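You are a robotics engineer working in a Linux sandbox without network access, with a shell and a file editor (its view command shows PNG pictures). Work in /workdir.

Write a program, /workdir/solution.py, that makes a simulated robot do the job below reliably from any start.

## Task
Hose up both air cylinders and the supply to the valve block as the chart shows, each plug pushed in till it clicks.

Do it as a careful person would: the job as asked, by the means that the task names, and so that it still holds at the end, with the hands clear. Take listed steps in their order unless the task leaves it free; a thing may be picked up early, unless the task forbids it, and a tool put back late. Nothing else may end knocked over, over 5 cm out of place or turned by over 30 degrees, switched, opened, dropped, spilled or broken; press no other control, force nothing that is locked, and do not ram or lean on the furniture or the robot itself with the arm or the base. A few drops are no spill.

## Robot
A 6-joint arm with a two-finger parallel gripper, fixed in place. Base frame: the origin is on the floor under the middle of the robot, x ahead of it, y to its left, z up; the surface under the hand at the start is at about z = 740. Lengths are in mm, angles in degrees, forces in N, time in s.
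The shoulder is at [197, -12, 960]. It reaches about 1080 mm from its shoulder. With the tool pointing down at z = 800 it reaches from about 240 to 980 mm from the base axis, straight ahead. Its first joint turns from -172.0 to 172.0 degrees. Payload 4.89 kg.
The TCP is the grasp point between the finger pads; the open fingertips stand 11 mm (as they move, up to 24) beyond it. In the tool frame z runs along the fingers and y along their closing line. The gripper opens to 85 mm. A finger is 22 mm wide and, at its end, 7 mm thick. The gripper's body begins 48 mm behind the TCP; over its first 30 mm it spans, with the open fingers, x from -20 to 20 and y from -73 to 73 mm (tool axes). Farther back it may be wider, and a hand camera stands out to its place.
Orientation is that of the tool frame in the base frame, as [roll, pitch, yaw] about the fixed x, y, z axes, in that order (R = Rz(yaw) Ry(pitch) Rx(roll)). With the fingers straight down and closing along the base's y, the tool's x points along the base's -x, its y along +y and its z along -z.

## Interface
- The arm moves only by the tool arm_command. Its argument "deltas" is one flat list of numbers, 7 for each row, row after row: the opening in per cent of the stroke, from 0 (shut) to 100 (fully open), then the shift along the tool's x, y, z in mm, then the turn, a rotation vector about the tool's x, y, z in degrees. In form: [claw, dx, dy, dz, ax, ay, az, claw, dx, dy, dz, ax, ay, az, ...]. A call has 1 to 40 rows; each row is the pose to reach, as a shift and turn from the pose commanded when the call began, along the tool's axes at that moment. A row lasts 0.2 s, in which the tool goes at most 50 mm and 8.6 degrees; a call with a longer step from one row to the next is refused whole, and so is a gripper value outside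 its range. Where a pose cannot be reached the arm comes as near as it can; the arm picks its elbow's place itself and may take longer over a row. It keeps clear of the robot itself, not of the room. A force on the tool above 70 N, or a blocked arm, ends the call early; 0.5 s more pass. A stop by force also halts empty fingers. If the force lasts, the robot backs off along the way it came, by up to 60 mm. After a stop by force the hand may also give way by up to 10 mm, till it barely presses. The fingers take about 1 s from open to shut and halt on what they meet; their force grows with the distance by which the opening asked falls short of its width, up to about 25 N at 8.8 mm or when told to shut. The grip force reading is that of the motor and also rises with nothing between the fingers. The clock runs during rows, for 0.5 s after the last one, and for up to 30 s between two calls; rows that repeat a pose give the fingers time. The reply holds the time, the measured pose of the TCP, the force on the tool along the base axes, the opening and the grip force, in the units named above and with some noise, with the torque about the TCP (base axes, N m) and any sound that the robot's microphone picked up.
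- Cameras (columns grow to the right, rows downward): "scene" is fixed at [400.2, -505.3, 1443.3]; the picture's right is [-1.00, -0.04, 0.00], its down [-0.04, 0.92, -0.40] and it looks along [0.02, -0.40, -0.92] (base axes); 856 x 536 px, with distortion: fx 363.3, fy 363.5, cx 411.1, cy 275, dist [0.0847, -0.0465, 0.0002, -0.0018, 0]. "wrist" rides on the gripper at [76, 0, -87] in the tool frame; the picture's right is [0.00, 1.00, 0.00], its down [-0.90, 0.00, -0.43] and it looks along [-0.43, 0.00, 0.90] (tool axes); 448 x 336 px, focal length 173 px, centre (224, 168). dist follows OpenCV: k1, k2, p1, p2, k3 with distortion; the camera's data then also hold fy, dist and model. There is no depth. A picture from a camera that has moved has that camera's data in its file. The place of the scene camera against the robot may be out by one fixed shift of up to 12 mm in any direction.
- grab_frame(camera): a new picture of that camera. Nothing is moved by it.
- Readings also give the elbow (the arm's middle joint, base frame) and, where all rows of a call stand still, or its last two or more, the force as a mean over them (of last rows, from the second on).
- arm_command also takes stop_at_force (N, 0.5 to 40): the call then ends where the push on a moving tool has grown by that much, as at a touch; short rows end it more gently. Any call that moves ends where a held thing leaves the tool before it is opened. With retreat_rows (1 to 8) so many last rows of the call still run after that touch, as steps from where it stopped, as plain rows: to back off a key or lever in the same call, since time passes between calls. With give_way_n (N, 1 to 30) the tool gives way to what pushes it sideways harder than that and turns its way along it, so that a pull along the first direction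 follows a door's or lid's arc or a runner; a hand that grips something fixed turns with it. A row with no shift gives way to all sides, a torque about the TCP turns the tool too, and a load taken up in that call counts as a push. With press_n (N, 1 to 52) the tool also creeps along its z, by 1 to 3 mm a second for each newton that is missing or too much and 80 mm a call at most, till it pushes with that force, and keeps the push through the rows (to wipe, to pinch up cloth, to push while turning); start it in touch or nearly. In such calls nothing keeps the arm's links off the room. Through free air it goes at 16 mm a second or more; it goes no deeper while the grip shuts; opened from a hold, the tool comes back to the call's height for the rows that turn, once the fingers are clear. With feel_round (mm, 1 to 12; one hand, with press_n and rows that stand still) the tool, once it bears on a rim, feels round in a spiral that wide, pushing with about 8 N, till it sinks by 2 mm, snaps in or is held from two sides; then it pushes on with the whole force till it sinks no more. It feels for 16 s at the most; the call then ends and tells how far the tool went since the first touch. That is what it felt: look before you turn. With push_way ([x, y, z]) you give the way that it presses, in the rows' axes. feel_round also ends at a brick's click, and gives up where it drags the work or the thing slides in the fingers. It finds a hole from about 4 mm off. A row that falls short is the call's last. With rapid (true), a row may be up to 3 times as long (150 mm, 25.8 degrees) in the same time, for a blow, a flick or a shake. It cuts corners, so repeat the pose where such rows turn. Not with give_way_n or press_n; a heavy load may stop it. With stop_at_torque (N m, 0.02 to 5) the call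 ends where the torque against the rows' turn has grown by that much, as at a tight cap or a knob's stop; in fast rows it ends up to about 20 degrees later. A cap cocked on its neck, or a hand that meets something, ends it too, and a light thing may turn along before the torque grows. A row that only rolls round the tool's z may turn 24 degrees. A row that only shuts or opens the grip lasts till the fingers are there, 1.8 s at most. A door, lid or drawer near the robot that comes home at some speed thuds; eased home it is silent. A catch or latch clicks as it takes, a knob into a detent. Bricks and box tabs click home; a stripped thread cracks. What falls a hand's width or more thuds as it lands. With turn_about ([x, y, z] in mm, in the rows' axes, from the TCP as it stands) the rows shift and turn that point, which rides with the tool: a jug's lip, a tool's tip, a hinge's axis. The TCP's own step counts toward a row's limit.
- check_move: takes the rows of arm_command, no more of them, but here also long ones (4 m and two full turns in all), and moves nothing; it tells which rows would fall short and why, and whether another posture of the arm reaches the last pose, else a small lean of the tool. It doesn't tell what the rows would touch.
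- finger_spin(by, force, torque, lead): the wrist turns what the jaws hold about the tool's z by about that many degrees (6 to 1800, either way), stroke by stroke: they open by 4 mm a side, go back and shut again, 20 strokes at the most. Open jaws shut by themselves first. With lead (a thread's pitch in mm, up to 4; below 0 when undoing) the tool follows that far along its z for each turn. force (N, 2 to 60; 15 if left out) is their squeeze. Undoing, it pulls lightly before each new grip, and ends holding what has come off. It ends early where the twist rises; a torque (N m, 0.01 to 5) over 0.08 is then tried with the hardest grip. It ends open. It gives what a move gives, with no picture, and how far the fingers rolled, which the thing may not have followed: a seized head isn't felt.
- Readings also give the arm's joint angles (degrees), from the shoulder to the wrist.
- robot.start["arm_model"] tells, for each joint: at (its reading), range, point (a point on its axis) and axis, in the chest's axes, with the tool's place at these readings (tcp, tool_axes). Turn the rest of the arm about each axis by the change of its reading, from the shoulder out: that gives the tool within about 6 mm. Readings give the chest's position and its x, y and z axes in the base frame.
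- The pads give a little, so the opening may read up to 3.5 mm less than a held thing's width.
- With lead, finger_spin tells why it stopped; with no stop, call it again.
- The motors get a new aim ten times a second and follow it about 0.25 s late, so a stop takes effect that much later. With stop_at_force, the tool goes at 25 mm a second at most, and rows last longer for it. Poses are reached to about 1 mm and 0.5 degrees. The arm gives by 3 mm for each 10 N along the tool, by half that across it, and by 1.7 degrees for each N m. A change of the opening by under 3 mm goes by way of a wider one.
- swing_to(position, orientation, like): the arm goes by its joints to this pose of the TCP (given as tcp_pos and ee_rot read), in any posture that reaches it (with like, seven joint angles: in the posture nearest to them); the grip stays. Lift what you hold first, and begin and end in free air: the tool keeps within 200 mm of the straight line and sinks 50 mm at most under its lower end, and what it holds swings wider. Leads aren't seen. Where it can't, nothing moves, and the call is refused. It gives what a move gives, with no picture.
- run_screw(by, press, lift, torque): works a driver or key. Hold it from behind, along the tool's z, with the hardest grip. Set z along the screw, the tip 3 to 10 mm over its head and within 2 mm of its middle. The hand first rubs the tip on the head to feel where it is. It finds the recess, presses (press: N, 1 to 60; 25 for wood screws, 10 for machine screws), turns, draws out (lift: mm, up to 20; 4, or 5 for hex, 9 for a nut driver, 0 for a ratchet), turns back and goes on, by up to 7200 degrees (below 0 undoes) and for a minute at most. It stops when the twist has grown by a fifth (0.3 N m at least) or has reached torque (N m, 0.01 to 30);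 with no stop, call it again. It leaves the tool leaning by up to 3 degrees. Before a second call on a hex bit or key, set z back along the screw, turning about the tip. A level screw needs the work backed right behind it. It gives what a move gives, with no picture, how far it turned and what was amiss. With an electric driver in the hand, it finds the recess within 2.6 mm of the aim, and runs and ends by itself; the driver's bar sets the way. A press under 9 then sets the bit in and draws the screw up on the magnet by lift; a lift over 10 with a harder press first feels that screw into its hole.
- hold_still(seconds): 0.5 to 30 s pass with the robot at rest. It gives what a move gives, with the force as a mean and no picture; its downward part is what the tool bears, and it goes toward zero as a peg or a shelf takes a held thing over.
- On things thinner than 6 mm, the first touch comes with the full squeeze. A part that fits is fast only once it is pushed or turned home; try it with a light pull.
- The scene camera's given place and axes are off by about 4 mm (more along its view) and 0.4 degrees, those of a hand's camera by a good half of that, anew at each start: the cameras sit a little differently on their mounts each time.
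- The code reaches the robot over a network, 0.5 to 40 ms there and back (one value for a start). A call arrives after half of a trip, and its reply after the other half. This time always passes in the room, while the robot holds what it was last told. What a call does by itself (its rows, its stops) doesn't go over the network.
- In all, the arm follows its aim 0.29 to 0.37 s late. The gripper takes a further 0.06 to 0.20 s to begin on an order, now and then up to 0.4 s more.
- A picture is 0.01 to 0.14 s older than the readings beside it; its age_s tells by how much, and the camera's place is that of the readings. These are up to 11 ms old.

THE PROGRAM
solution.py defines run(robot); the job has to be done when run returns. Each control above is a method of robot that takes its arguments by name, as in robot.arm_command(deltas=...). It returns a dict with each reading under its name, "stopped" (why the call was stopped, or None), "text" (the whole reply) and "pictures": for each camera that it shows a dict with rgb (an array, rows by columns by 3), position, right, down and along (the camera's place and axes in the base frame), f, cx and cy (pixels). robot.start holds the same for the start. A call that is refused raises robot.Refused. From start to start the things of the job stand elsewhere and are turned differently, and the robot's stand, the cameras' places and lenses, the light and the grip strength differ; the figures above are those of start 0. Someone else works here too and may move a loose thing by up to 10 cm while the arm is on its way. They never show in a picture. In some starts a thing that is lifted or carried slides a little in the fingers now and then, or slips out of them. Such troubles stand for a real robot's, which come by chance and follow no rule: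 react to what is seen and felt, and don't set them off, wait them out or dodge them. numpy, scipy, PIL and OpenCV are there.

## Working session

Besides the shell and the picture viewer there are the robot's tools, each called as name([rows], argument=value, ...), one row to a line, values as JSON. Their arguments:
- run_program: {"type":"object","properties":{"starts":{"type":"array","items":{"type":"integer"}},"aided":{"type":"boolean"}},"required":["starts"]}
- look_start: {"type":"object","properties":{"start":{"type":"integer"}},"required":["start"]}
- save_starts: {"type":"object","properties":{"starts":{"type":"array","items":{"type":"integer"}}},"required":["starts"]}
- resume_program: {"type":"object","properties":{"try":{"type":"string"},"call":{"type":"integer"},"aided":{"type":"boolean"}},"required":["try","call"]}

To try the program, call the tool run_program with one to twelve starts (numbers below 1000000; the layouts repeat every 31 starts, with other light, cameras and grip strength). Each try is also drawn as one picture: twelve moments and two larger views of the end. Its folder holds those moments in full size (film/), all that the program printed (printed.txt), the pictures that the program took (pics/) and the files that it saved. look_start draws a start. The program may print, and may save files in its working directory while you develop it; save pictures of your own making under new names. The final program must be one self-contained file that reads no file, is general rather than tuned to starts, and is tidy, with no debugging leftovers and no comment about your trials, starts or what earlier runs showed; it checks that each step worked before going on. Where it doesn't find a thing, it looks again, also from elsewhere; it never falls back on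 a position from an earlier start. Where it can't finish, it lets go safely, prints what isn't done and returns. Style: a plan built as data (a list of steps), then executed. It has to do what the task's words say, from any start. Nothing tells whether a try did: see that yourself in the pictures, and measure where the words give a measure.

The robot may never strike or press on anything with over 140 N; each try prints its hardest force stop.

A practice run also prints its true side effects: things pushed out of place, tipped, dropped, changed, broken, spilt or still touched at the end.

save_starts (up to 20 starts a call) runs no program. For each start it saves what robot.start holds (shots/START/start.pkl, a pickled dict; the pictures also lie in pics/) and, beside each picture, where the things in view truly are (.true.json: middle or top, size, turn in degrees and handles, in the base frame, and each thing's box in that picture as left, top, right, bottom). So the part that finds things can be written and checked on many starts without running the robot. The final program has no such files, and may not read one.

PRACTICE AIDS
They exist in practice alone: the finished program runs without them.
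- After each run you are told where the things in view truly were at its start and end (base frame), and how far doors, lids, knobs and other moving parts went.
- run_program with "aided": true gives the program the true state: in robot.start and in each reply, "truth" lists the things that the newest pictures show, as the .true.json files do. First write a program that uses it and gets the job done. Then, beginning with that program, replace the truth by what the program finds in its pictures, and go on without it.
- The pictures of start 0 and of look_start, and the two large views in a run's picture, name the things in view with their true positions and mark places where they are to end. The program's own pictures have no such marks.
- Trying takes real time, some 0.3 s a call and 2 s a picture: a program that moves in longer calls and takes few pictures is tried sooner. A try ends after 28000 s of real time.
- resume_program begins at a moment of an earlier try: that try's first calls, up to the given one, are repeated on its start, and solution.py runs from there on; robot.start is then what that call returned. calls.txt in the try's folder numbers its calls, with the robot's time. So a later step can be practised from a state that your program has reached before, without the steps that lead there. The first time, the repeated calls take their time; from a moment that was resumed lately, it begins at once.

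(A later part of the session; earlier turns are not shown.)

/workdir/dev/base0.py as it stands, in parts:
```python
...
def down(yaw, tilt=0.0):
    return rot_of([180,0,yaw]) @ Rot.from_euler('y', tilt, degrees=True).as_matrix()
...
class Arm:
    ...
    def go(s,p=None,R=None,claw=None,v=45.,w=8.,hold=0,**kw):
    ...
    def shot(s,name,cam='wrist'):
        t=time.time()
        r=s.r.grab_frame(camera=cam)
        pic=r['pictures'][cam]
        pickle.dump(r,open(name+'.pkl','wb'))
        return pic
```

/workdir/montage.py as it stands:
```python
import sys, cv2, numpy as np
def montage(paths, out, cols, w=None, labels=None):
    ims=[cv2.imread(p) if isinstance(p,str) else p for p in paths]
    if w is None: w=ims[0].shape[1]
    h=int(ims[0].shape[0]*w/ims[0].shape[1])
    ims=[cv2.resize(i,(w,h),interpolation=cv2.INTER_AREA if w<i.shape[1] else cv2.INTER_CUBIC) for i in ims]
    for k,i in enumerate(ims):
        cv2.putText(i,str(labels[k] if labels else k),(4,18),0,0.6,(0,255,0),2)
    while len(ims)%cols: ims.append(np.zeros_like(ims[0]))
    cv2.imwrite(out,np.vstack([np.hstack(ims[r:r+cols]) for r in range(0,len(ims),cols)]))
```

```bash
cd /workdir; head -36 runs/005_start10/printed.txt | cut -c1-190; cat > show.py <<'E'
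import sys,pickle
from montage import *
d=sys.argv[1]; names=sys.argv[4:]
ims=[]
for n in names:
    r=pickle.load(open(f'{d}/{n}.pkl','rb'))
    p=list(r['pictures'].values())[0]
    ims.append(cv2.resize(np.ascontiguousarray(p['rgb'][...,::-1]),(896,672),interpolation=cv2.INTER_CUBIC))
montage(ims,'v/a.png',int(sys.argv[2]),int(sys.argv[3]),names)
E
python3 show.py runs/005_start10 3 660 p0 p1 p2 p3 p4 p5 p6 p7 p8 s0 s1 s2
```

```text
go [ 400. -420.  950.] err [-0.2  0.5 -0.2] [0.2 0.3 0.1] F [-0.2, 0.8, -0.3] M [0.02, -0.04, 0.0] gap 85.2 0.0 t 3.0 []
go [ 400. -420.  950.] err [-0.2  0.4  0. ] [0.2 0.2 0.2] F [-0.1, 0.1, 0.1] M [-0.02, 0.0, -0.01] gap 85.2 0.1 t 3.9 ['mean force: [-0.41, 0.08, 0.1]']
go [ 400. -420.  950.] err [-0.2  0.4  0. ] [0.2 0.2 0.2] F [-0.1, -0.2, -0.6] M [0.0, 0.02, -0.02] gap 85.2 0.1 t 4.7 ['mean force: [-0.22, -0.29, 0.05]']
go [ 400. -420.  950.] err [-0.2  0.4  0. ] [0.2 0.2 0.2] F [-0.7, 0.2, 0.4] M [0.03, 0.02, 0.02] gap 85.2 0.1 t 5.5 ['mean force: [0.38, 0.29, -0.16]']
go [ 650. -520.  830.] err [-1.5 -0.2 -2.2] [-0.   0.2  0.2] F [-0.4, -0.2, -0.1] M [0.04, 0.0, -0.02] gap 85.2 0.1 t 7.5 []
go [ 650. -520.  830.] err [-1.7 -0.3 -1.7] [-0.1 -0.   0.2] F [-0.4, 0.8, 0.4] M [0.01, -0.01, -0.03] gap 85.2 0.0 t 8.3 ['mean force: [-0.1, 0.01, 0.11]']
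go [ 650. -520.  830.] err [-1.5 -0.2 -1.6] [-0.1 -0.   0.2] F [-0.1, -0.2, 0.5] M [0.02, 0.01, 0.01] gap 85.2 0.1 t 9.2 ['mean force: [-0.06, 0.11, -0.11]']
go [ 650. -520.  830.] err [-1.5 -0.2 -1.7] [-0.1 -0.   0.2] F [-0.6, 0.0, -1.0] M [0.0, 0.02, -0.03] gap 85.2 0.1 t 10.0 ['mean force: [0.14, -0.06, -0.13]']
go [ 651. -520.  830.] err [-1.8 -0.1 -0.8] [-0.1 -0.   0.2] F [1.4, -0.7, -0.2] M [0.0, 0.03, 0.02] gap 85.2 0.2 t 10.8 []
go [ 652. -520.  830.] err [-1.8 -0.1 -0.7] [-0.1 -0.   0.2] F [-0.1, 0.2, -0.7] M [0.04, 0.01, -0.02] gap 85.2 0.0 t 11.6 []
go [ 653. -520.  830.] err [-0.9 -0.2 -0.8] [-0.1 -0.   0.2] F [0.2, -0.4, -0.5] M [-0.03, 0.06, -0.01] gap 85.2 0.1 t 12.4 []
go [ 654. -520.  830.] err [-0.7 -0.2 -0.7] [-0.1 -0.   0.2] F [0.1, 0.6, 0.0] M [0.03, -0.03, 0.0] gap 85.2 0.0 t 13.3 []
go [ 653.5 -520.   830. ] err [-0.3 -0.2 -0.8] [-0.1 -0.   0.2] F [1.1, 0.6, 0.8] M [0.0, -0.03, -0.02] gap 85.2 0.1 t 14.1 []
go [ 653. -520.  830.] err [ 0.  -0.2 -0.9] [-0.1 -0.   0.2] F [0.1, -0.1, 0.2] M [-0.02, 0.04, 0.03] gap 85.2 0.0 t 14.9 []
go [ 652.5 -520.   830. ] err [-0.2 -0.1 -0.8] [-0.1 -0.   0.2] F [0.5, 0.8, -0.3] M [-0.01, -0.01, -0.02] gap 85.2 0.0 t 15.7 []
go [ 652. -520.  830.] err [ 0.3 -0.1 -0.9] [-0.1 -0.   0.2] F [0.0, -0.7, 0.5] M [-0.01, -0.02, -0.02] gap 85.2 0.0 t 16.6 []
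go [ 652.  -520.   830.5] err [ 0.3 -0.1 -1.3] [-0.1 -0.   0.2] F [0.3, -0.5, -0.1] M [0.01, 0.0, 0.03] gap 85.2 0.1 t 17.4 []
go [ 652. -520.  831.] err [ 0.1 -0.9 -0.9] [-0.1 -0.   0.2] F [0.3, -0.5, -0.4] M [-0.03, 0.0, 0.03] gap 85.2 0.1 t 18.2 []
go [ 652.  -520.   831.5] err [ 0.3 -1.1 -0.4] [-0.1 -0.   0.2] F [0.1, 0.0, 0.7] M [0.02, 0.01, 0.04] gap 85.2 0.0 t 19.0 []
go [ 652. -520.  832.] err [ 0.3  0.  -0.9] [-0.1 -0.   0.2] F [0.2, 0.1, 0.6] M [-0.05, -0.02, 0.01] gap 85.2 0.0 t 19.8 []
go [ 652.  -520.5  832. ] err [0.3 0.5 0.2] [-0.1 -0.   0.2] F [0.2, 1.0, 0.7] M [-0.02, 0.0, 0.0] gap 85.2 0.1 t 20.6 []
go [ 652. -521.  832.] err [ 0.2 -0.2 -0.7] [-0.1 -0.   0.2] F [0.6, -0.3, 0.5] M [0.03, 0.0, 0.04] gap 85.2 0.0 t 21.5 []
go [ 652.  -521.5  832. ] err [ 0.2 -0.6 -0.7] [-0.1 -0.   0.2] F [0.4, -0.4, 0.2] M [-0.02, 0.0, 0.02] gap 85.2 0.0 t 22.3 []
go [ 652. -522.  832.] err [-0.9  0.  -0.8] [-0.1 -0.   0.2] F [0.7, 1.1, 0.0] M [0.0, -0.03, 0.0] gap 85.2 0.1 t 23.1 []
go [ 400. -520.  830.] err [-1.1  0.6 -1.3] [-0.1 -0.1  0.2] F [-0.2, -0.8, -0.1] M [0.01, 0.01, 0.02] gap 85.2 0.1 t 27.1 []
go [ 400. -520.  830.] err [-1.3  0.6 -0.9] [-0.1 -0.   0.2] F [0.2, -0.3, -0.4] M [-0.01, 0.03, 0.0] gap 85.2 0.0 t 29.0 ['mean force: [0.07, -0.17, 0.03]']
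go [ 490. -489.  816.] err [-1.2  0.6 -0.6] [0.22 0.28 0.2 ] F [0.7, 0.5, -0.1] M [0.0, 0.03, -0.02] gap 34.5 0.1 t 32.0 []
go [ 490. -489.  766.] err [-0.2 -0.  -0.8] [ 0.12  0.19 -0.2 ] F [0.2, 0.6, -0.8] M [0.05, -0.01, -0.03] gap 34.5 0.1 t 33.6 []
go [ 490. -489.  766.] err [-0.1  0.1 -0.6] [ 0.12  0.19 -0.2 ] F [-0.7, -0.4, -0.4] M [0.0, 0.03, 0.01] gap 14.6 40.6 t 35.1 ['mean force: [-0.22, 0.26, 0.11]']
go [ 490. -489.  866.] err [-0.5 -1.2  1.3] [ 0.12  0.19 -0.2 ] F [-0.1, 0.8, -0.3] M [0.01, 0.03, -0.02] gap 14.6 40.3 t 36.8 []
go [ 471.5 -517.   846. ] err [-0.2  0.3  0.2] [-0.  0. -0.] F [-0.3, -0.5, 0.1] M [-0.03, 0.03, -0.01] gap 14.6 40.9 t 40.7 []
go [ 471.5 -532.   806. ] err [0.  0.2 0.3] [-0.   0.  -0.1] F [-0.4, 0.5, -0.7] M [0.01, -0.01, 0.0] gap 14.6 40.7 t 42.4 []
go [ 471.5 -532.   806. ] err [0.  0.3 0.5] [-0.   0.  -0.1] F [0.3, -1.0, 0.4] M [0.01, -0.03, -0.04] gap 14.6 40.6 t 43.8 ['mean force: [-0.22, 0.23, -0.42]']
go [ 471.5 -533.5  806. ] err [ 0.  -0.3  0.3] [-0.   0.  -0.1] F [-0.1, 0.6, -0.3] M [-0.03, -0.01, -0.01] gap 14.6 40.6 t 45.1 ['mean force: [0.15, 0.02, -0.13]']
go [ 471.5 -535.   806. ] err [ 0.  -0.6  0.2] [-0.   0.  -0.1] F [-0.3, -0.9, -0.2] M [0.01, 0.03, -0.01] gap 14.6 40.4 t 46.3 ['mean force: [-0.03, -0.02, -0.6]']
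go [ 471.5 -536.5  806. ] err [0.  0.9 0.2] [-0.   0.  -0.1] F [-0.4, 0.3, -0.6] M [0.02, 0.02, -0.03] gap 14.6 40.6 t 47.5 ['mean force: [0.33, -0.05, -0.31]']
```

View /workdir/v/a.png

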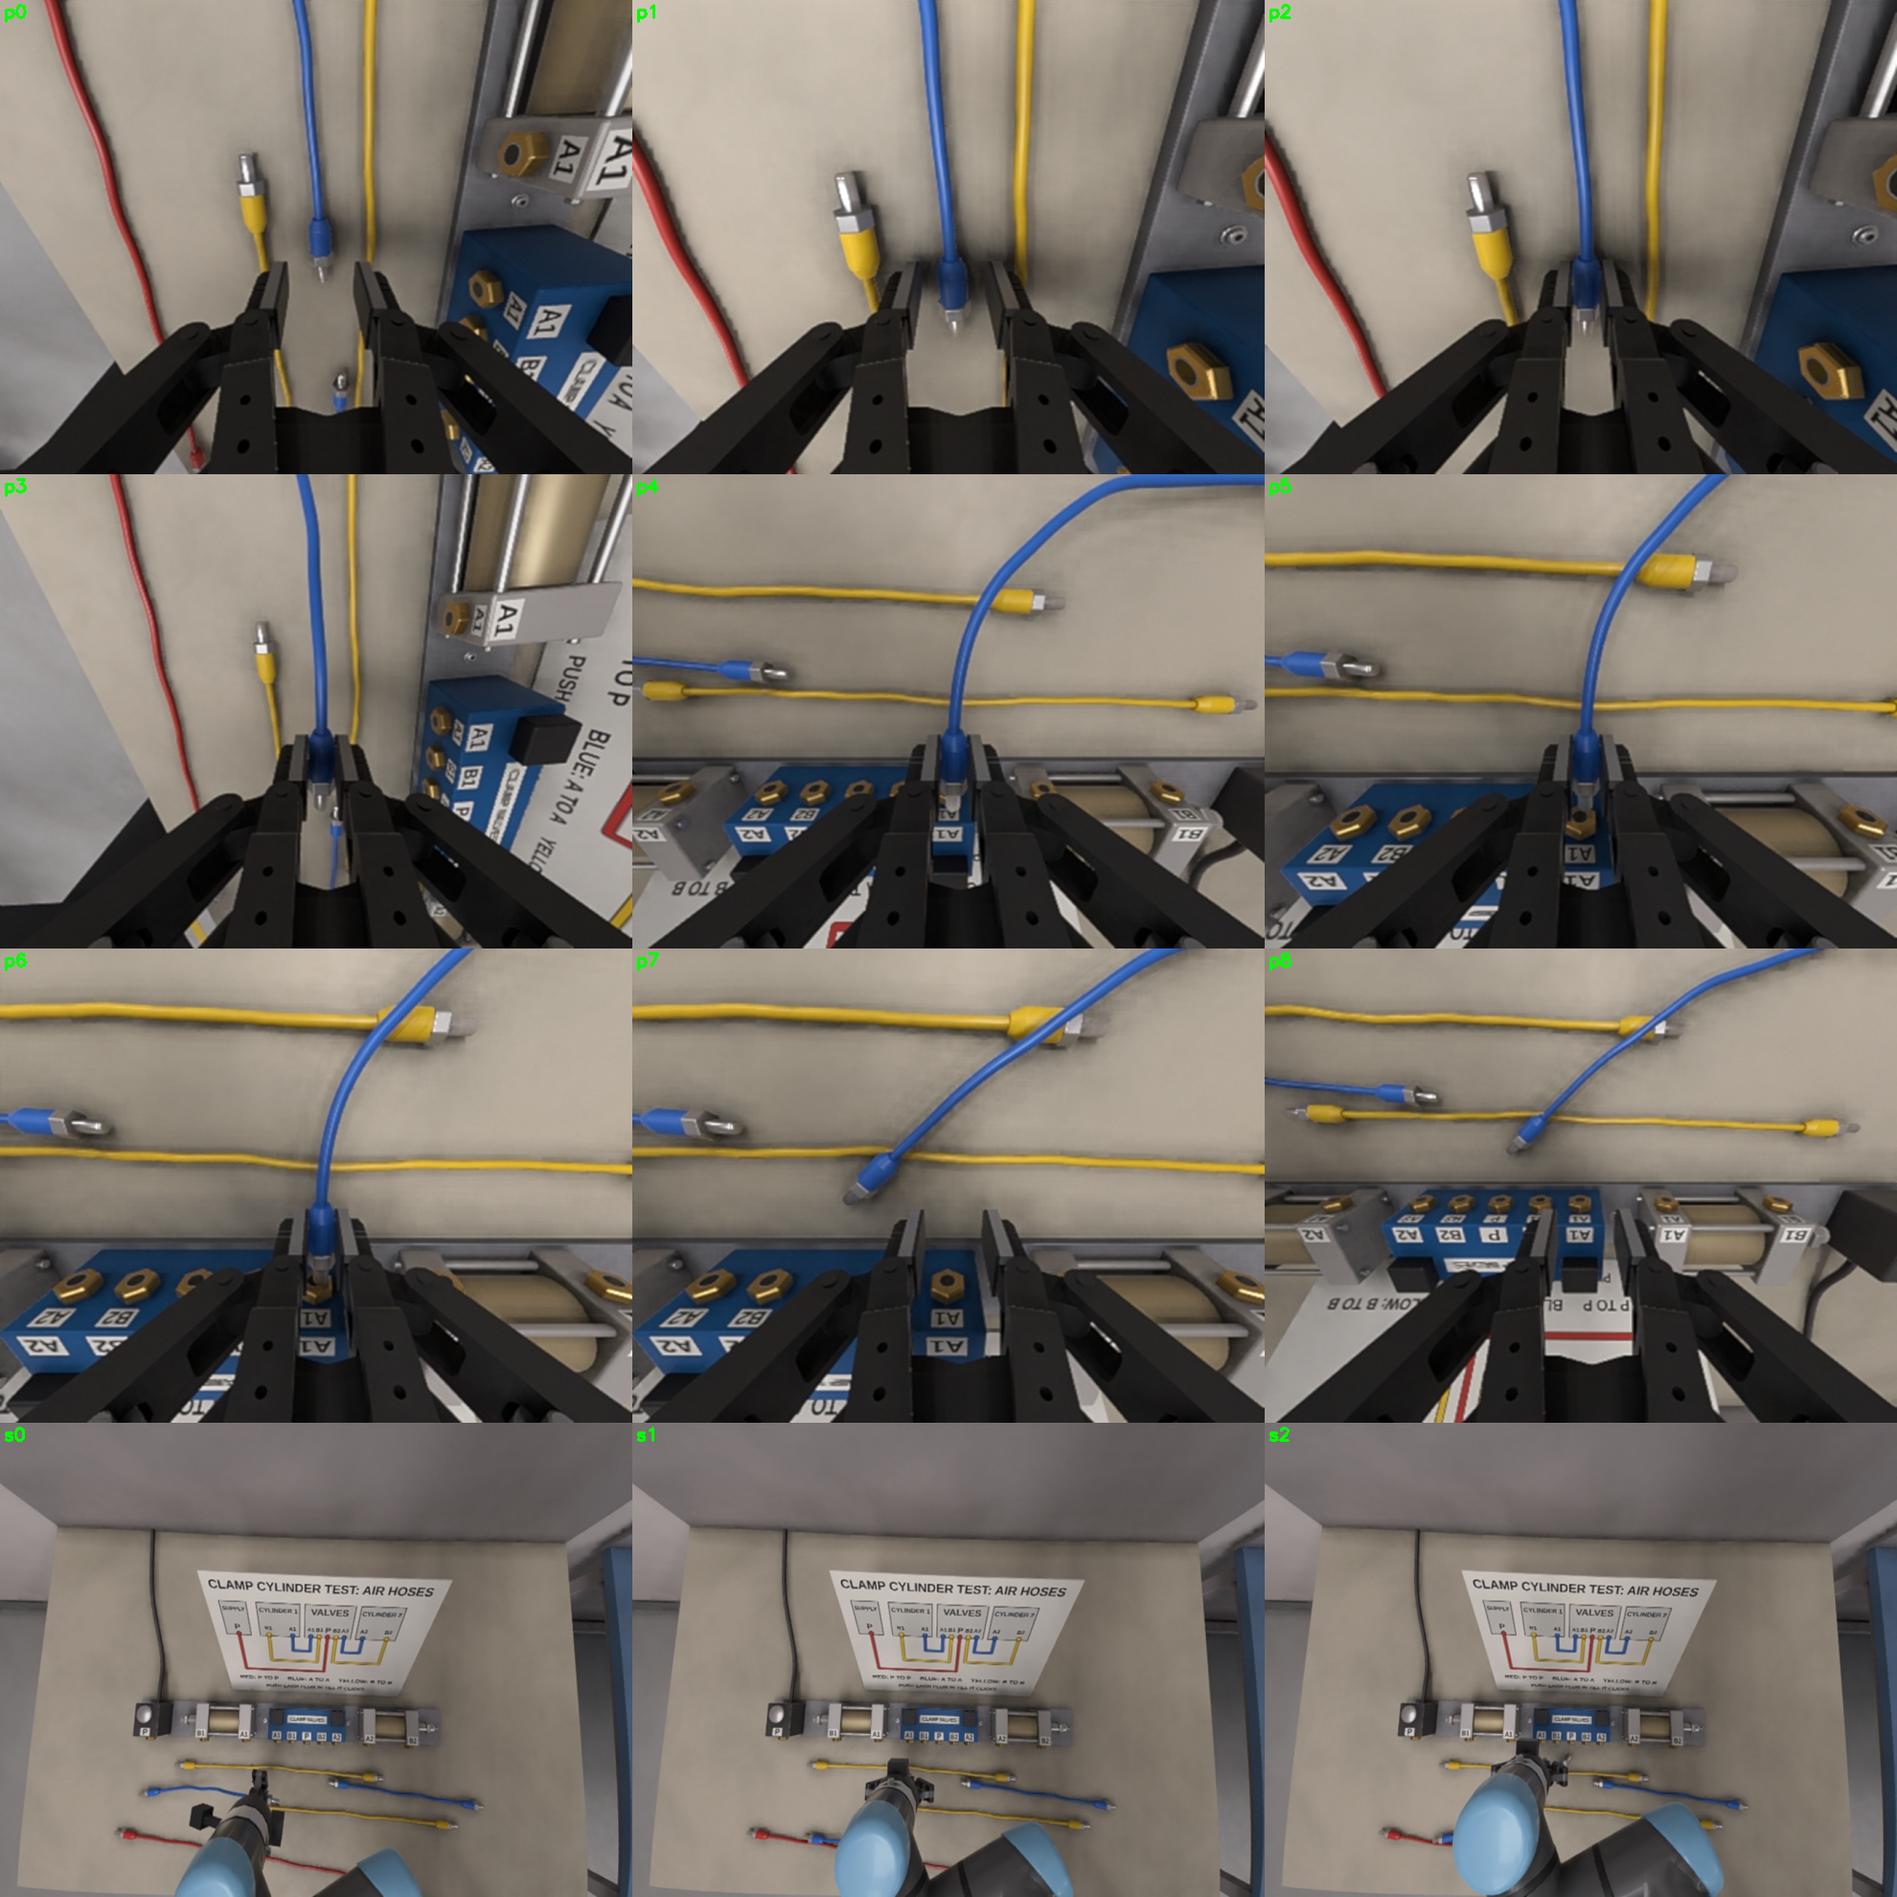

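```bash
cd /workdir; python3 -c "
import cv2
a=cv2.imread('runs/005_start10/film.png');print(a.shape); b=cv2.imread('runs/005_start10/film/09_60s.png') 
"; ls runs/005_start10/film
```

```text
(1000, 1280, 3)
00_0s.png
01_5s.png
02_11s.png
03_22s.png
04_29s.png
05_35s.png
06_37s.png
07_41s.png
08_46s.png
09_58s.png
10_63s.png
11_63s.png[ WARN:0@0.056] global loadsave.cpp:275 findDecoder imread_('runs/005_start10/film/09_60s.png'): can't open/read file: check file path/integrity
```

View /workdir/runs/005_start10/film.png

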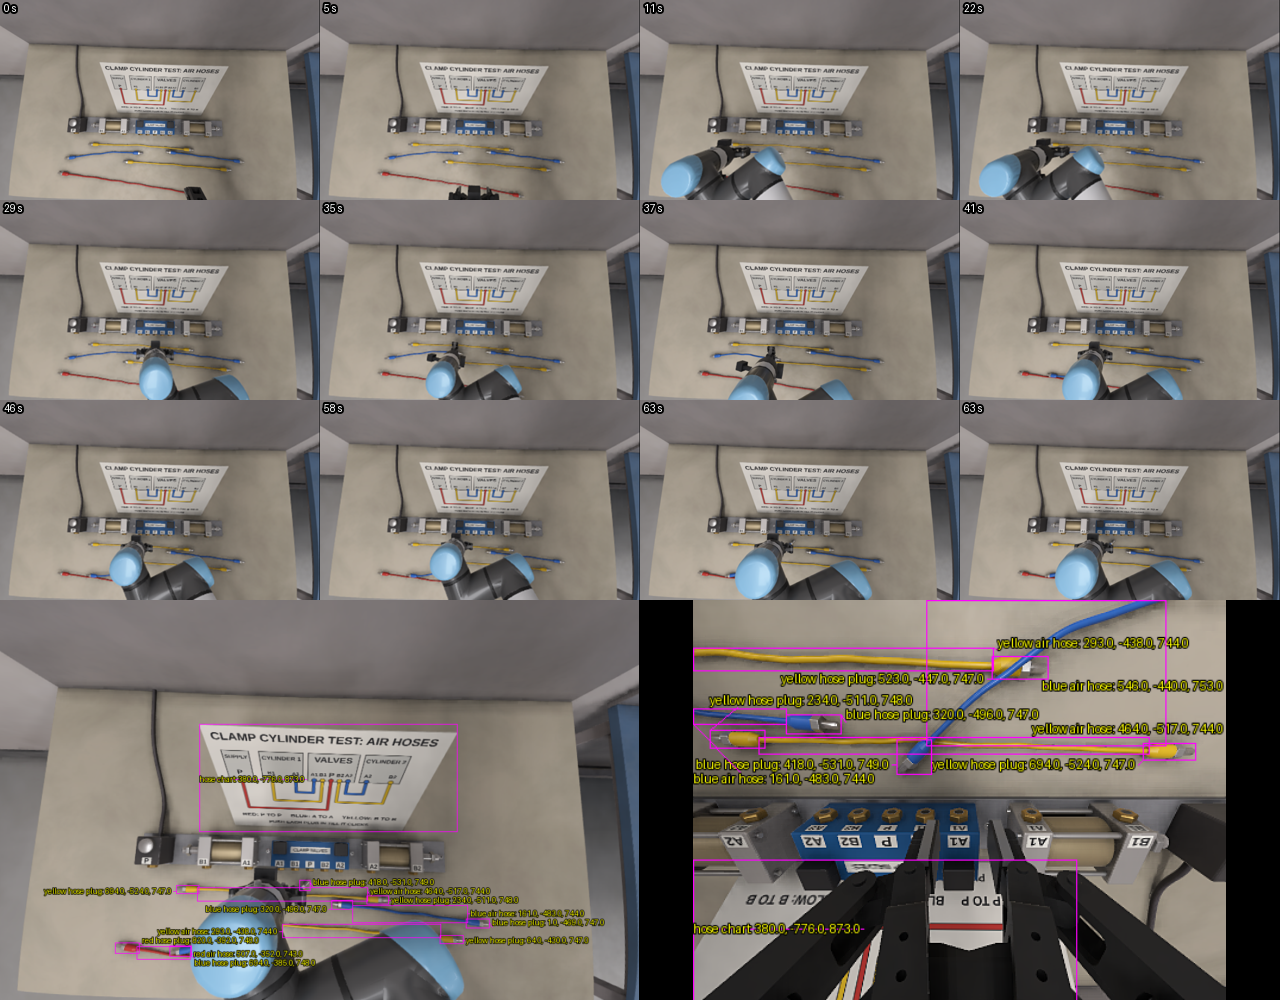

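```bash
cd /workdir; cat dev/base0.py | sed "s/^            print('go'.*$//" > solution.py; cat >> solution.py <<'E'
def run(robot):
    a=Arm(robot)
    for i,p in enumerate([[450,-400,1080],[200,-480,980],[450,-460,980],[700,-440,980]]):
        a.go(p,down(90),hold=1); a.shot('a%d'%i)
E
```

```text
(no output)
```

run_program(starts=[0,1,2,3,4,5,6,7,8,9,11,13])

```text
start 0: the program ran to its end; ended at 10 s after 8 calls; force stops 0; side effects: none; picture: runs/006_start0/film.png
truly, at the start (base frame, mm): red air hose middle [568.0, -346.0, 743.0]; red hose plug middle [883.0, -350.0, 747.0], turned 1.0 degrees; red hose plug middle [253.0, -342.0, 747.0], turned 1.0 degrees; yellow air hose middle [605.0, -377.0, 744.0]; yellow hose plug middle [834.0, -387.0, 747.0], turned 0.0 degrees; yellow hose plug middle [375.0, -366.0, 747.0], turned 0.0 degrees; yellow air hose middle [492.0, -470.0, 744.0]; yellow hose plug middle [717.0, -438.0, 747.0], turned 4.0 degrees; yellow hose plug middle [284.0, -559.0, 747.0], turned 43.0 degrees; blue air hose middle [699.0, -534.0, 744.0]; blue hose plug middle [859.0, -518.0, 747.0], turned 5.0 degrees; blue hose plug middle [540.0, -549.0, 747.0], turned 5.0 degrees; blue air hose middle [230.0, -596.0, 798.0]; blue hose plug middle [336.0, -688.0, 760.0], turned -22.0 degrees; blue hose plug middle [117.0, -501.0, 752.0], turned -76.0 degrees
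truly, at the end (base frame, mm): red air hose middle [568.0, -346.0, 743.0]; red hose plug middle [883.0, -350.0, 747.0], turned 1.0 degrees; red hose plug middle [253.0, -342.0, 747.0], turned 1.0 degrees; yellow air hose middle [605.0, -377.0, 744.0]; yellow hose plug middle [834.0, -387.0, 747.0], turned 0.0 degrees; yellow hose plug middle [375.0, -366.0, 747.0], turned 0.0 degrees; yellow air hose middle [492.0, -470.0, 744.0]; yellow hose plug middle [717.0, -438.0, 747.0], turned 4.0 degrees; yellow hose plug middle [284.0, -559.0, 747.0], turned 43.0 degrees; blue air hose middle [699.0, -534.0, 744.0]; blue hose plug middle [859.0, -518.0, 747.0], turned 5.0 degrees; blue hose plug middle [540.0, -549.0, 747.0], turned 5.0 degrees; blue air hose middle [230.0, -596.0, 798.0]; blue hose plug middle [336.0, -688.0, 760.0], turned -22.0 degrees; blue hose plug middle [117.0, -501.0, 752.0], turned -76.0 degrees

start 1: the program ran to its end; ended at 10 s after 8 calls; force stops 0; side effects: none; picture: runs/006_start1/film.png
truly, at the start (base frame, mm): red air hose middle [472.0, -425.0, 745.0]; red hose plug middle [772.0, -512.0, 748.0], turned 153.0 degrees; red hose plug middle [162.0, -375.0, 747.0], turned -9.0 degrees; yellow air hose middle [619.0, -468.0, 744.0]; yellow hose plug middle [849.0, -476.0, 747.0], turned 2.0 degrees; yellow hose plug middle [392.0, -438.0, 747.0], turned -10.0 degrees; yellow air hose middle [401.0, -455.0, 744.0]; yellow hose plug middle [625.0, -504.0, 747.0], turned -19.0 degrees; yellow hose plug middle [174.0, -420.0, 747.0], turned -7.0 degrees; blue air hose middle [683.0, -597.0, 744.0]; blue hose plug middle [843.0, -603.0, 747.0], turned -3.0 degrees; blue hose plug middle [523.0, -590.0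, 747.0], turned -3.0 degrees; blue air hose middle [377.0, -530.0, 744.0]; blue hose plug middle [537.0, -540.0, 747.0], turned -4.0 degrees; blue hose plug middle [218.0, -521.0, 747.0], turned -4.0 degrees
truly, at the end (base frame, mm): red air hose middle [472.0, -425.0, 745.0]; red hose plug middle [772.0, -512.0, 748.0], turned 153.0 degrees; red hose plug middle [162.0, -375.0, 747.0], turned -9.0 degrees; yellow air hose middle [619.0, -468.0, 744.0]; yellow hose plug middle [849.0, -476.0, 747.0], turned 2.0 degrees; yellow hose plug middle [392.0, -438.0, 747.0], turned -10.0 degrees; yellow air hose middle [401.0, -455.0, 744.0]; yellow hose plug middle [625.0, -504.0, 747.0], turned -19.0 degrees; yellow hose plug middle [174.0, -420.0, 747.0], turned -7.0 degrees; blue air hose middle [683.0, -597.0, 744.0]; blue hose plug middle [843.0, -603.0, 747.0], turned -3.0 degrees; blue hose plug middle [523.0, -590.0, 747.0], turned -3.0 degrees; blue air hose middle [377.0, -530.0, 744.0]; blue hose plug middle [537.0, -540.0, 747.0], turned -4.0 degrees; blue hose plug middle [218.0, -521.0, 747.0], turned -4.0 degrees

start 2: the program ran to its end; ended at 10 s after 8 calls; force stops 0; side effects: none; picture: runs/006_start2/film.png
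truly, at the start (base frame, mm): red air hose middle [536.0, -359.0, 743.0]; red hose plug middle [851.0, -369.0, 747.0], turned 5.0 degrees; red hose plug middle [221.0, -349.0, 747.0], turned -1.0 degrees; yellow air hose middle [669.0, -463.0, 744.0]; yellow hose plug middle [898.0, -476.0, 747.0], turned 3.0 degrees; yellow hose plug middle [439.0, -450.0, 747.0], turned 0.0 degrees; yellow air hose middle [466.0, -386.0, 745.0]; yellow hose plug middle [693.0, -351.0, 748.0], turned -169.0 degrees; yellow hose plug middle [238.0, -413.0, 747.0], turned 9.0 degrees; blue air hose middle [530.0, -517.0, 744.0]; blue hose plug middle [690.0, -504.0, 747.0], turned 4.0 degrees; blue hose plug middle [371.0, -529.0, 747.0], turned 4.0 degrees; blue air hose middle [206.0, -500.0, 744.0]; blue hose plug middle [365.0, -481.0, 747.0], turned 6.0 degrees; blue hose plug middle [47.0, -519.0, 747.0], turned 6.0 degrees
truly, at the end (base frame, mm): red air hose middle [536.0, -359.0, 743.0]; red hose plug middle [851.0, -369.0, 747.0], turned 5.0 degrees; red hose plug middle [221.0, -349.0, 747.0], turned -1.0 degrees; yellow air hose middle [669.0, -463.0, 744.0]; yellow hose plug middle [898.0, -476.0, 747.0], turned 3.0 degrees; yellow hose plug middle [439.0, -450.0, 747.0], turned 0.0 degrees; yellow air hose middle [466.0, -386.0, 745.0]; yellow hose plug middle [693.0, -351.0, 748.0], turned -169.0 degrees; yellow hose plug middle [238.0, -413.0, 747.0], turned 9.0 degrees; blue air hose middle [530.0, -517.0, 744.0]; blue hose plug middle [690.0, -504.0, 747.0], turned 4.0 degrees; blue hose plug middle [371.0, -529.0, 747.0], turned 4.0 degrees; blue air hose middle [206.0, -500.0, 744.0]; blue hose plug middle [365.0, -481.0, 747.0], turned 6.0 degrees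; blue hose plug middle [47.0, -519.0, 747.0], turned 6.0 degrees

start 3: the program ran to its end; ended at 10 s after 8 calls; force stops 0; side effects: none; picture: runs/006_start3/film.png
truly, at the start (base frame, mm): red air hose middle [632.0, -405.0, 743.0]; red hose plug middle [946.0, -426.0, 747.0], turned -2.0 degrees; red hose plug middle [317.0, -383.0, 747.0], turned -2.0 degrees; yellow air hose middle [569.0, -482.0, 747.0]; yellow hose plug middle [794.0, -440.0, 748.0], turned 98.0 degrees; yellow hose plug middle [356.0, -564.0, 748.0], turned -63.0 degrees; yellow air hose middle [450.0, -460.0, 746.0]; yellow hose plug middle [673.0, -438.0, 748.0], turned 85.0 degrees; yellow hose plug middle [250.0, -560.0, 748.0], turned -54.0 degrees; blue air hose middle [661.0, -509.0, 745.0]; blue hose plug middle [820.0, -494.0, 749.0], turned 104.0 degrees; blue hose plug middle [501.0, -521.0, 749.0], turned -96.0 degrees; blue air hose middle [308.0, -499.0, 744.0]; blue hose plug middle [466.0, -526.0, 748.0], turned 39.0 degrees; blue hose plug middle [149.0, -487.0, 747.0], turned -4.0 degrees
truly, at the end (base frame, mm): red air hose middle [632.0, -405.0, 743.0]; red hose plug middle [946.0, -426.0, 747.0], turned -2.0 degrees; red hose plug middle [317.0, -383.0, 747.0], turned -2.0 degrees; yellow air hose middle [569.0, -482.0, 747.0]; yellow hose plug middle [794.0, -440.0, 748.0], turned 98.0 degrees; yellow hose plug middle [356.0, -564.0, 748.0], turned -63.0 degrees; yellow air hose middle [450.0, -460.0, 746.0]; yellow hose plug middle [673.0, -438.0, 748.0], turned 85.0 degrees; yellow hose plug middle [250.0, -560.0, 748.0], turned -54.0 degrees; blue air hose middle [661.0, -509.0, 745.0]; blue hose plug middle [820.0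, -494.0, 749.0], turned 104.0 degrees; blue hose plug middle [501.0, -521.0, 749.0], turned -96.0 degrees; blue air hose middle [308.0, -499.0, 744.0]; blue hose plug middle [466.0, -526.0, 748.0], turned 39.0 degrees; blue hose plug middle [149.0, -487.0, 747.0], turned -4.0 degrees

start 4: the program ran to its end; ended at 10 s after 8 calls; force stops 0; side effects: none; picture: runs/006_start4/film.png
truly, at the start (base frame, mm): red air hose middle [496.0, -418.0, 743.0]; red hose plug middle [809.0, -452.0, 747.0], turned -5.0 degrees; red hose plug middle [183.0, -385.0, 747.0], turned 0.0 degrees; yellow air hose middle [540.0, -397.0, 746.0]; yellow hose plug middle [770.0, -387.0, 747.0], turned 5.0 degrees; yellow hose plug middle [313.0, -429.0, 748.0], turned -166.0 degrees; yellow air hose middle [547.0, -491.0, 744.0]; yellow hose plug middle [776.0, -517.0, 747.0], turned -2.0 degrees; yellow hose plug middle [319.0, -466.0, 747.0], turned -4.0 degrees; blue air hose middle [730.0, -482.0, 744.0]; blue hose plug middle [888.0, -508.0, 747.0], turned -10.0 degrees; blue hose plug middle [573.0, -457.0, 747.0], turned -8.0 degrees; blue air hose middle [393.0, -522.0, 744.0]; blue hose plug middle [553.0, -512.0, 747.0], turned 2.0 degrees; blue hose plug middle [234.0, -531.0, 747.0], turned 5.0 degrees
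truly, at the end (base frame, mm): red air hose middle [496.0, -418.0, 743.0]; red hose plug middle [809.0, -452.0, 747.0], turned -5.0 degrees; red hose plug middle [183.0, -385.0, 747.0], turned 0.0 degrees; yellow air hose middle [540.0, -397.0, 746.0]; yellow hose plug middle [770.0, -387.0, 747.0], turned 5.0 degrees; yellow hose plug middle [313.0, -429.0, 748.0], turned -166.0 degrees; yellow air hose middle [547.0, -491.0, 744.0]; yellow hose plug middle [776.0, -517.0, 747.0], turned -2.0 degrees; yellow hose plug middle [319.0, -466.0, 747.0], turned -4.0 degrees; blue air hose middle [730.0, -482.0, 744.0]; blue hose plug middle [888.0, -508.0, 747.0], turned -10.0 degrees; blue hose plug middle [573.0, -457.0, 747.0], turned -8.0 degrees; blue air hose middle [393.0, -522.0, 744.0]; blue hose plug middle [553.0, -512.0, 747.0], turned 2.0 degrees; blue hose plug middle [234.0, -531.0, 747.0], turned 5.0 degrees

start 5: the program ran to its end; ended at 10 s after 8 calls; force stops 0; side effects: none; picture: runs/006_start5/film.png
truly, at the start (base frame, mm): red air hose middle [500.0, -319.0, 743.0]; red hose plug middle [815.0, -319.0, 747.0], turned 2.0 degrees; red hose plug middle [185.0, -319.0, 747.0], turned 2.0 degrees; yellow air hose middle [572.0, -366.0, 744.0]; yellow hose plug middle [802.0, -376.0, 747.0], turned 4.0 degrees; yellow hose plug middle [342.0, -355.0, 747.0], turned 0.0 degrees; yellow air hose middle [491.0, -501.0, 744.0]; yellow hose plug middle [717.0, -461.0, 747.0], turned 16.0 degrees; yellow hose plug middle [265.0, -542.0, 747.0], turned 14.0 degrees; blue air hose middle [657.0, -530.0, 744.0]; blue hose plug middle [817.0, -532.0, 747.0], turned 0.0 degrees; blue hose plug middle [497.0, -527.0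, 747.0], turned 1.0 degrees; blue air hose middle [310.0, -421.0, 744.0]; blue hose plug middle [463.0, -469.0, 747.0], turned -16.0 degrees; blue hose plug middle [158.0, -373.0, 747.0], turned -15.0 degrees
truly, at the end (base frame, mm): red air hose middle [500.0, -319.0, 743.0]; red hose plug middle [815.0, -319.0, 747.0], turned 2.0 degrees; red hose plug middle [185.0, -319.0, 747.0], turned 2.0 degrees; yellow air hose middle [572.0, -366.0, 744.0]; yellow hose plug middle [802.0, -376.0, 747.0], turned 4.0 degrees; yellow hose plug middle [342.0, -355.0, 747.0], turned 0.0 degrees; yellow air hose middle [491.0, -501.0, 744.0]; yellow hose plug middle [717.0, -461.0, 747.0], turned 16.0 degrees; yellow hose plug middle [265.0, -542.0, 747.0], turned 14.0 degrees; blue air hose middle [657.0, -530.0, 744.0]; blue hose plug middle [817.0, -532.0, 747.0], turned 0.0 degrees; blue hose plug middle [497.0, -527.0, 747.0], turned 1.0 degrees; blue air hose middle [310.0, -421.0, 744.0]; blue hose plug middle [463.0, -469.0, 747.0], turned -16.0 degrees; blue hose plug middle [158.0, -373.0, 747.0], turned -15.0 degrees; hose chart middle [547.0, -835.0, 873.0], turned -175.0 degrees

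start 6: the program ran to its end; ended at 10 s after 8 calls; force stops 0; side effects: none; picture: runs/006_start6/film.png
truly, at the start (base frame, mm): red air hose middle [550.0, -391.0, 743.0]; red hose plug middle [864.0, -380.0, 747.0], turned 3.0 degrees; red hose plug middle [235.0, -391.0, 747.0], turned -10.0 degrees; yellow air hose middle [586.0, -343.0, 744.0]; yellow hose plug middle [814.0, -334.0, 747.0], turned 8.0 degrees; yellow hose plug middle [362.0, -305.0, 747.0], turned -22.0 degrees; yellow air hose middle [373.0, -539.0, 744.0]; yellow hose plug middle [603.0, -531.0, 747.0], turned 5.0 degrees; yellow hose plug middle [143.0, -548.0, 747.0], turned 3.0 degrees; blue air hose middle [692.0, -510.0, 744.0]; blue hose plug middle [852.0, -517.0, 747.0], turned -3.0 degrees; blue hose plug middle [532.0, -503.0, 747.0], turned -2.0 degrees; blue air hose middle [321.0, -435.0, 744.0]; blue hose plug middle [479.0, -459.0, 747.0], turned -9.0 degrees; blue hose plug middle [163.0, -411.0, 747.0], turned -9.0 degrees
truly, at the end (base frame, mm): red air hose middle [550.0, -391.0, 743.0]; red hose plug middle [864.0, -380.0, 747.0], turned 3.0 degrees; red hose plug middle [235.0, -391.0, 747.0], turned -10.0 degrees; yellow air hose middle [586.0, -343.0, 744.0]; yellow hose plug middle [814.0, -334.0, 747.0], turned 8.0 degrees; yellow hose plug middle [362.0, -305.0, 747.0], turned -22.0 degrees; yellow air hose middle [373.0, -539.0, 744.0]; yellow hose plug middle [603.0, -531.0, 747.0], turned 5.0 degrees; yellow hose plug middle [143.0, -548.0, 747.0], turned 3.0 degrees; blue air hose middle [692.0, -510.0, 744.0]; blue hose plug middle [852.0, -517.0, 747.0], turned -3.0 degrees; blue hose plug middle [532.0, -503.0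, 747.0], turned -2.0 degrees; blue air hose middle [321.0, -435.0, 744.0]; blue hose plug middle [479.0, -459.0, 747.0], turned -9.0 degrees; blue hose plug middle [163.0, -411.0, 747.0], turned -9.0 degrees

start 7: the program ran to its end; ended at 10 s after 8 calls; force stops 0; side effects: none; picture: runs/006_start7/film.png
truly, at the start (base frame, mm): red air hose middle [363.0, -345.0, 745.0]; red hose plug middle [671.0, -399.0, 747.0], turned -164.0 degrees; red hose plug middle [54.0, -354.0, 747.0], turned 23.0 degrees; yellow air hose middle [467.0, -371.0, 744.0]; yellow hose plug middle [695.0, -338.0, 747.0], turned 3.0 degrees; yellow hose plug middle [240.0, -404.0, 747.0], turned 5.0 degrees; yellow air hose middle [285.0, -482.0, 744.0]; yellow hose plug middle [515.0, -488.0, 747.0], turned 1.0 degrees; yellow hose plug middle [55.0, -477.0, 747.0], turned 0.0 degrees; blue air hose middle [649.0, -414.0, 744.0]; blue hose plug middle [808.0, -397.0, 747.0], turned 9.0 degrees; blue hose plug middle [490.0, -429.0, 747.0], turned 6.0 degrees; blue air hose middle [185.0, -519.0, 744.0]; blue hose plug middle [344.0, -502.0, 747.0], turned 5.0 degrees; blue hose plug middle [26.0, -535.0, 747.0], turned 6.0 degrees
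truly, at the end (base frame, mm): red air hose middle [363.0, -345.0, 745.0]; red hose plug middle [671.0, -399.0, 747.0], turned -164.0 degrees; yellow air hose middle [467.0, -371.0, 744.0]; yellow hose plug middle [695.0, -338.0, 747.0], turned 3.0 degrees; yellow hose plug middle [240.0, -404.0, 747.0], turned 5.0 degrees; yellow air hose middle [285.0, -482.0, 744.0]; yellow hose plug middle [515.0, -488.0, 747.0], turned 1.0 degrees; blue air hose middle [649.0, -414.0, 744.0]; blue hose plug middle [808.0, -397.0, 747.0], turned 9.0 degrees; blue hose plug middle [490.0, -429.0, 747.0], turned 6.0 degrees; blue air hose middle [185.0, -519.0, 744.0]; blue hose plug middle [344.0, -502.0, 747.0], turned 5.0 degrees

start 8: the program ran to its end; ended at 10 s after 8 calls; force stops 0; side effects: none; picture: runs/006_start8/film.png
truly, at the start (base frame, mm): red air hose middle [399.0, -319.0, 743.0]; red hose plug middle [714.0, -304.0, 747.0], turned 5.0 degrees; red hose plug middle [84.0, -334.0, 747.0], turned 5.0 degrees; yellow air hose middle [559.0, -438.0, 744.0]; yellow hose plug middle [783.0, -388.0, 747.0], turned 13.0 degrees; yellow hose plug middle [334.0, -488.0, 747.0], turned 14.0 degrees; yellow air hose middle [373.0, -397.0, 744.0]; yellow hose plug middle [603.0, -388.0, 747.0], turned 4.0 degrees; yellow hose plug middle [143.0, -406.0, 747.0], turned 4.0 degrees; blue air hose middle [760.0, -449.0, 744.0]; blue hose plug middle [920.0, -453.0, 747.0], turned 0.0 degrees; blue hose plug middle [600.0, -444.0, 747.0], turned 2.0 degrees; blue air hose middle [271.0, -464.0, 744.0]; blue hose plug middle [431.0, -457.0, 747.0], turned -22.0 degrees; blue hose plug middle [111.0, -471.0, 747.0], turned 3.0 degrees
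truly, at the end (base frame, mm): red air hose middle [399.0, -319.0, 743.0]; red hose plug middle [714.0, -304.0, 747.0], turned 5.0 degrees; red hose plug middle [84.0, -334.0, 747.0], turned 5.0 degrees; yellow air hose middle [559.0, -438.0, 744.0]; yellow hose plug middle [783.0, -388.0, 747.0], turned 13.0 degrees; yellow hose plug middle [334.0, -488.0, 747.0], turned 14.0 degrees; yellow air hose middle [373.0, -397.0, 744.0]; yellow hose plug middle [603.0, -388.0, 747.0], turned 4.0 degrees; yellow hose plug middle [143.0, -406.0, 747.0], turned 4.0 degrees; blue air hose middle [760.0, -449.0, 744.0]; blue hose plug middle [920.0, -453.0, 747.0], turned 0.0 degrees; blue hose plug middle [600.0, -444.0, 747.0], turned 2.0 degrees; blue air hose middle [271.0, -464.0, 744.0]; blue hose plug middle [431.0, -457.0, 747.0], turned -22.0 degrees; blue hose plug middle [111.0, -471.0, 747.0], turned 3.0 degrees; hose chart middle [541.0, -795.0, 873.0], turned 174.0 degrees

start 9: the program ran to its end; ended at 10 s after 8 calls; force stops 0; side effects: none; picture: runs/006_start9/film.png
truly, at the start (base frame, mm): red air hose middle [545.0, -310.0, 743.0]; red hose plug middle [859.0, -311.0, 747.0], turned 3.0 degrees; red hose plug middle [230.0, -319.0, 747.0], turned 8.0 degrees; yellow air hose middle [547.0, -351.0, 746.0]; yellow hose plug middle [773.0, -393.0, 748.0], turned -102.0 degrees; yellow hose plug middle [319.0, -323.0, 747.0], turned 89.0 degrees; yellow air hose middle [407.0, -339.0, 745.0]; yellow hose plug middle [627.0, -280.0, 748.0], turned -70.0 degrees; yellow hose plug middle [178.0, -356.0, 747.0], turned 92.0 degrees; blue air hose middle [681.0, -433.0, 744.0]; blue hose plug middle [836.0, -393.0, 747.0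], turned 22.0 degrees; blue hose plug middle [525.0, -470.0, 747.0], turned 16.0 degrees; blue air hose middle [175.0, -511.0, 744.0]; blue hose plug middle [328.0, -465.0, 747.0], turned 16.0 degrees; blue hose plug middle [21.0, -558.0, 747.0], turned 17.0 degrees
truly, at the end (base frame, mm): red air hose middle [545.0, -310.0, 743.0]; red hose plug middle [859.0, -311.0, 747.0], turned 3.0 degrees; red hose plug middle [230.0, -319.0, 747.0], turned 8.0 degrees; yellow air hose middle [547.0, -351.0, 746.0]; yellow hose plug middle [773.0, -393.0, 748.0], turned -102.0 degrees; yellow hose plug middle [319.0, -323.0, 747.0], turned 89.0 degrees; yellow air hose middle [407.0, -339.0, 745.0]; yellow hose plug middle [627.0, -280.0, 748.0], turned -70.0 degrees; yellow hose plug middle [178.0, -356.0, 747.0], turned 92.0 degrees; blue air hose middle [681.0, -433.0, 744.0]; blue hose plug middle [836.0, -393.0, 747.0], turned 22.0 degrees; blue hose plug middle [525.0, -470.0, 747.0], turned 16.0 degrees; blue air hose middle [175.0, -511.0, 744.0]; blue hose plug middle [328.0, -465.0, 747.0], turned 16.0 degrees; blue hose plug middle [21.0, -558.0, 747.0], turned 17.0 degrees; hose chart middle [554.0, -753.0, 873.0], turned 179.0 degrees

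start 11: the program ran to its end; ended at 10 s after 8 calls; force stops 0; side effects: none; picture: runs/006_start11/film.png
truly, at the start (base frame, mm): red air hose middle [627.0, -276.0, 743.0]; red hose plug middle [942.0, -289.0, 747.0], turned 0.0 degrees; red hose plug middle [312.0, -263.0, 747.0], turned -1.0 degrees; yellow air hose middle [778.0, -355.0, 744.0]; yellow hose plug middle [1008.0, -350.0, 747.0], turned 8.0 degrees; yellow hose plug middle [548.0, -361.0, 747.0], turned 4.0 degrees; yellow air hose middle [586.0, -384.0, 744.0]; yellow hose plug middle [816.0, -379.0, 747.0], turned 8.0 degrees; yellow hose plug middle [356.0, -389.0, 747.0], turned 4.0 degrees; blue air hose middle [817.0, -418.0, 744.0]; blue hose plug middle [977.0, -402.0, 747.0], turned 5.0 degrees; blue hose plug middle [658.0, -434.0, 747.0], turned 5.0 degrees; blue air hose middle [427.0, -474.0, 744.0]; blue hose plug middle [586.0, -493.0, 747.0], turned -7.0 degrees; blue hose plug middle [268.0, -456.0, 747.0], turned -7.0 degrees
truly, at the end (base frame, mm): red air hose middle [627.0, -276.0, 743.0]; red hose plug middle [942.0, -289.0, 747.0], turned 0.0 degrees; red hose plug middle [312.0, -263.0, 747.0], turned -1.0 degrees; yellow air hose middle [778.0, -355.0, 744.0]; yellow hose plug middle [1008.0, -350.0, 747.0], turned 8.0 degrees; yellow hose plug middle [548.0, -361.0, 747.0], turned 4.0 degrees; yellow air hose middle [586.0, -384.0, 744.0]; yellow hose plug middle [816.0, -379.0, 747.0], turned 8.0 degrees; yellow hose plug middle [356.0, -389.0, 747.0], turned 4.0 degrees; blue air hose middle [817.0, -418.0, 744.0]; blue hose plug middle [977.0, -402.0, 747.0], turned 5.0 degrees; blue hose plug middle [658.0, -434.0, 747.0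], turned 5.0 degrees; blue air hose middle [427.0, -474.0, 744.0]; blue hose plug middle [586.0, -493.0, 747.0], turned -7.0 degrees; blue hose plug middle [268.0, -456.0, 747.0], turned -7.0 degrees; hose chart middle [648.0, -722.0, 873.0], turned -179.0 degrees

start 13: the program ran to its end; ended at 10 s after 8 calls; force stops 0; side effects: none; picture: runs/006_start13/film.png
truly, at the start (base frame, mm): red air hose middle [534.0, -479.0, 743.0]; red hose plug middle [838.0, -400.0, 747.0], turned 19.0 degrees; red hose plug middle [228.0, -555.0, 747.0], turned 19.0 degrees; yellow air hose middle [556.0, -429.0, 746.0]; yellow hose plug middle [766.0, -506.0, 748.0], turned 144.0 degrees; yellow hose plug middle [329.0, -416.0, 747.0], turned 4.0 degrees; yellow air hose middle [336.0, -437.0, 745.0]; yellow hose plug middle [566.0, -434.0, 747.0], turned 94.0 degrees; yellow hose plug middle [106.0, -431.0, 747.0], turned -93.0 degrees; blue air hose middle [622.0, -567.0, 744.0]; blue hose plug middle [781.0, -553.0, 747.0], turned 5.0 degrees; blue hose plug middle [462.0, -580.0, 747.0], turned 4.0 degrees; blue air hose middle [253.0, -486.0, 744.0]; blue hose plug middle [410.0, -458.0, 747.0], turned 7.0 degrees; blue hose plug middle [99.0, -529.0, 747.0], turned 25.0 degrees
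truly, at the end (base frame, mm): red air hose middle [534.0, -479.0, 743.0]; red hose plug middle [838.0, -400.0, 747.0], turned 19.0 degrees; red hose plug middle [228.0, -555.0, 747.0], turned 19.0 degrees; yellow air hose middle [556.0, -429.0, 746.0]; yellow hose plug middle [766.0, -506.0, 748.0], turned 144.0 degrees; yellow hose plug middle [329.0, -416.0, 747.0], turned 4.0 degrees; yellow air hose middle [336.0, -437.0, 745.0]; yellow hose plug middle [566.0, -434.0, 747.0], turned 94.0 degrees; yellow hose plug middle [106.0, -431.0, 747.0], turned -93.0 degrees; blue air hose middle [622.0, -567.0, 744.0]; blue hose plug middle [781.0, -553.0, 747.0], turned 5.0 degrees; blue hose plug middle [462.0, -580.0, 747.0], turned 4.0 degrees; blue air hose middle [253.0, -486.0, 744.0]; blue hose plug middle [410.0, -458.0, 747.0], turned 7.0 degrees; blue hose plug middle [99.0, -529.0, 747.0], turned 25.0 degrees
```

```bash
cd /workdir
python3 - <<'E'
from montage import *
import pickle
ims=[];S=[0,1,3,7,9,11]
for s in S:
    for n in ('a0','a1','a2','a3'):
        ims.append(np.ascontiguousarray(pickle.load(open(f'runs/006_start{s}/{n}.pkl','rb'))['pictures']['wrist']['rgb'][...,::-1]))
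montage(ims,'v/a.png',4,448,[s for s in S for _ in range(4)])
E
```

```text
(no output)
```

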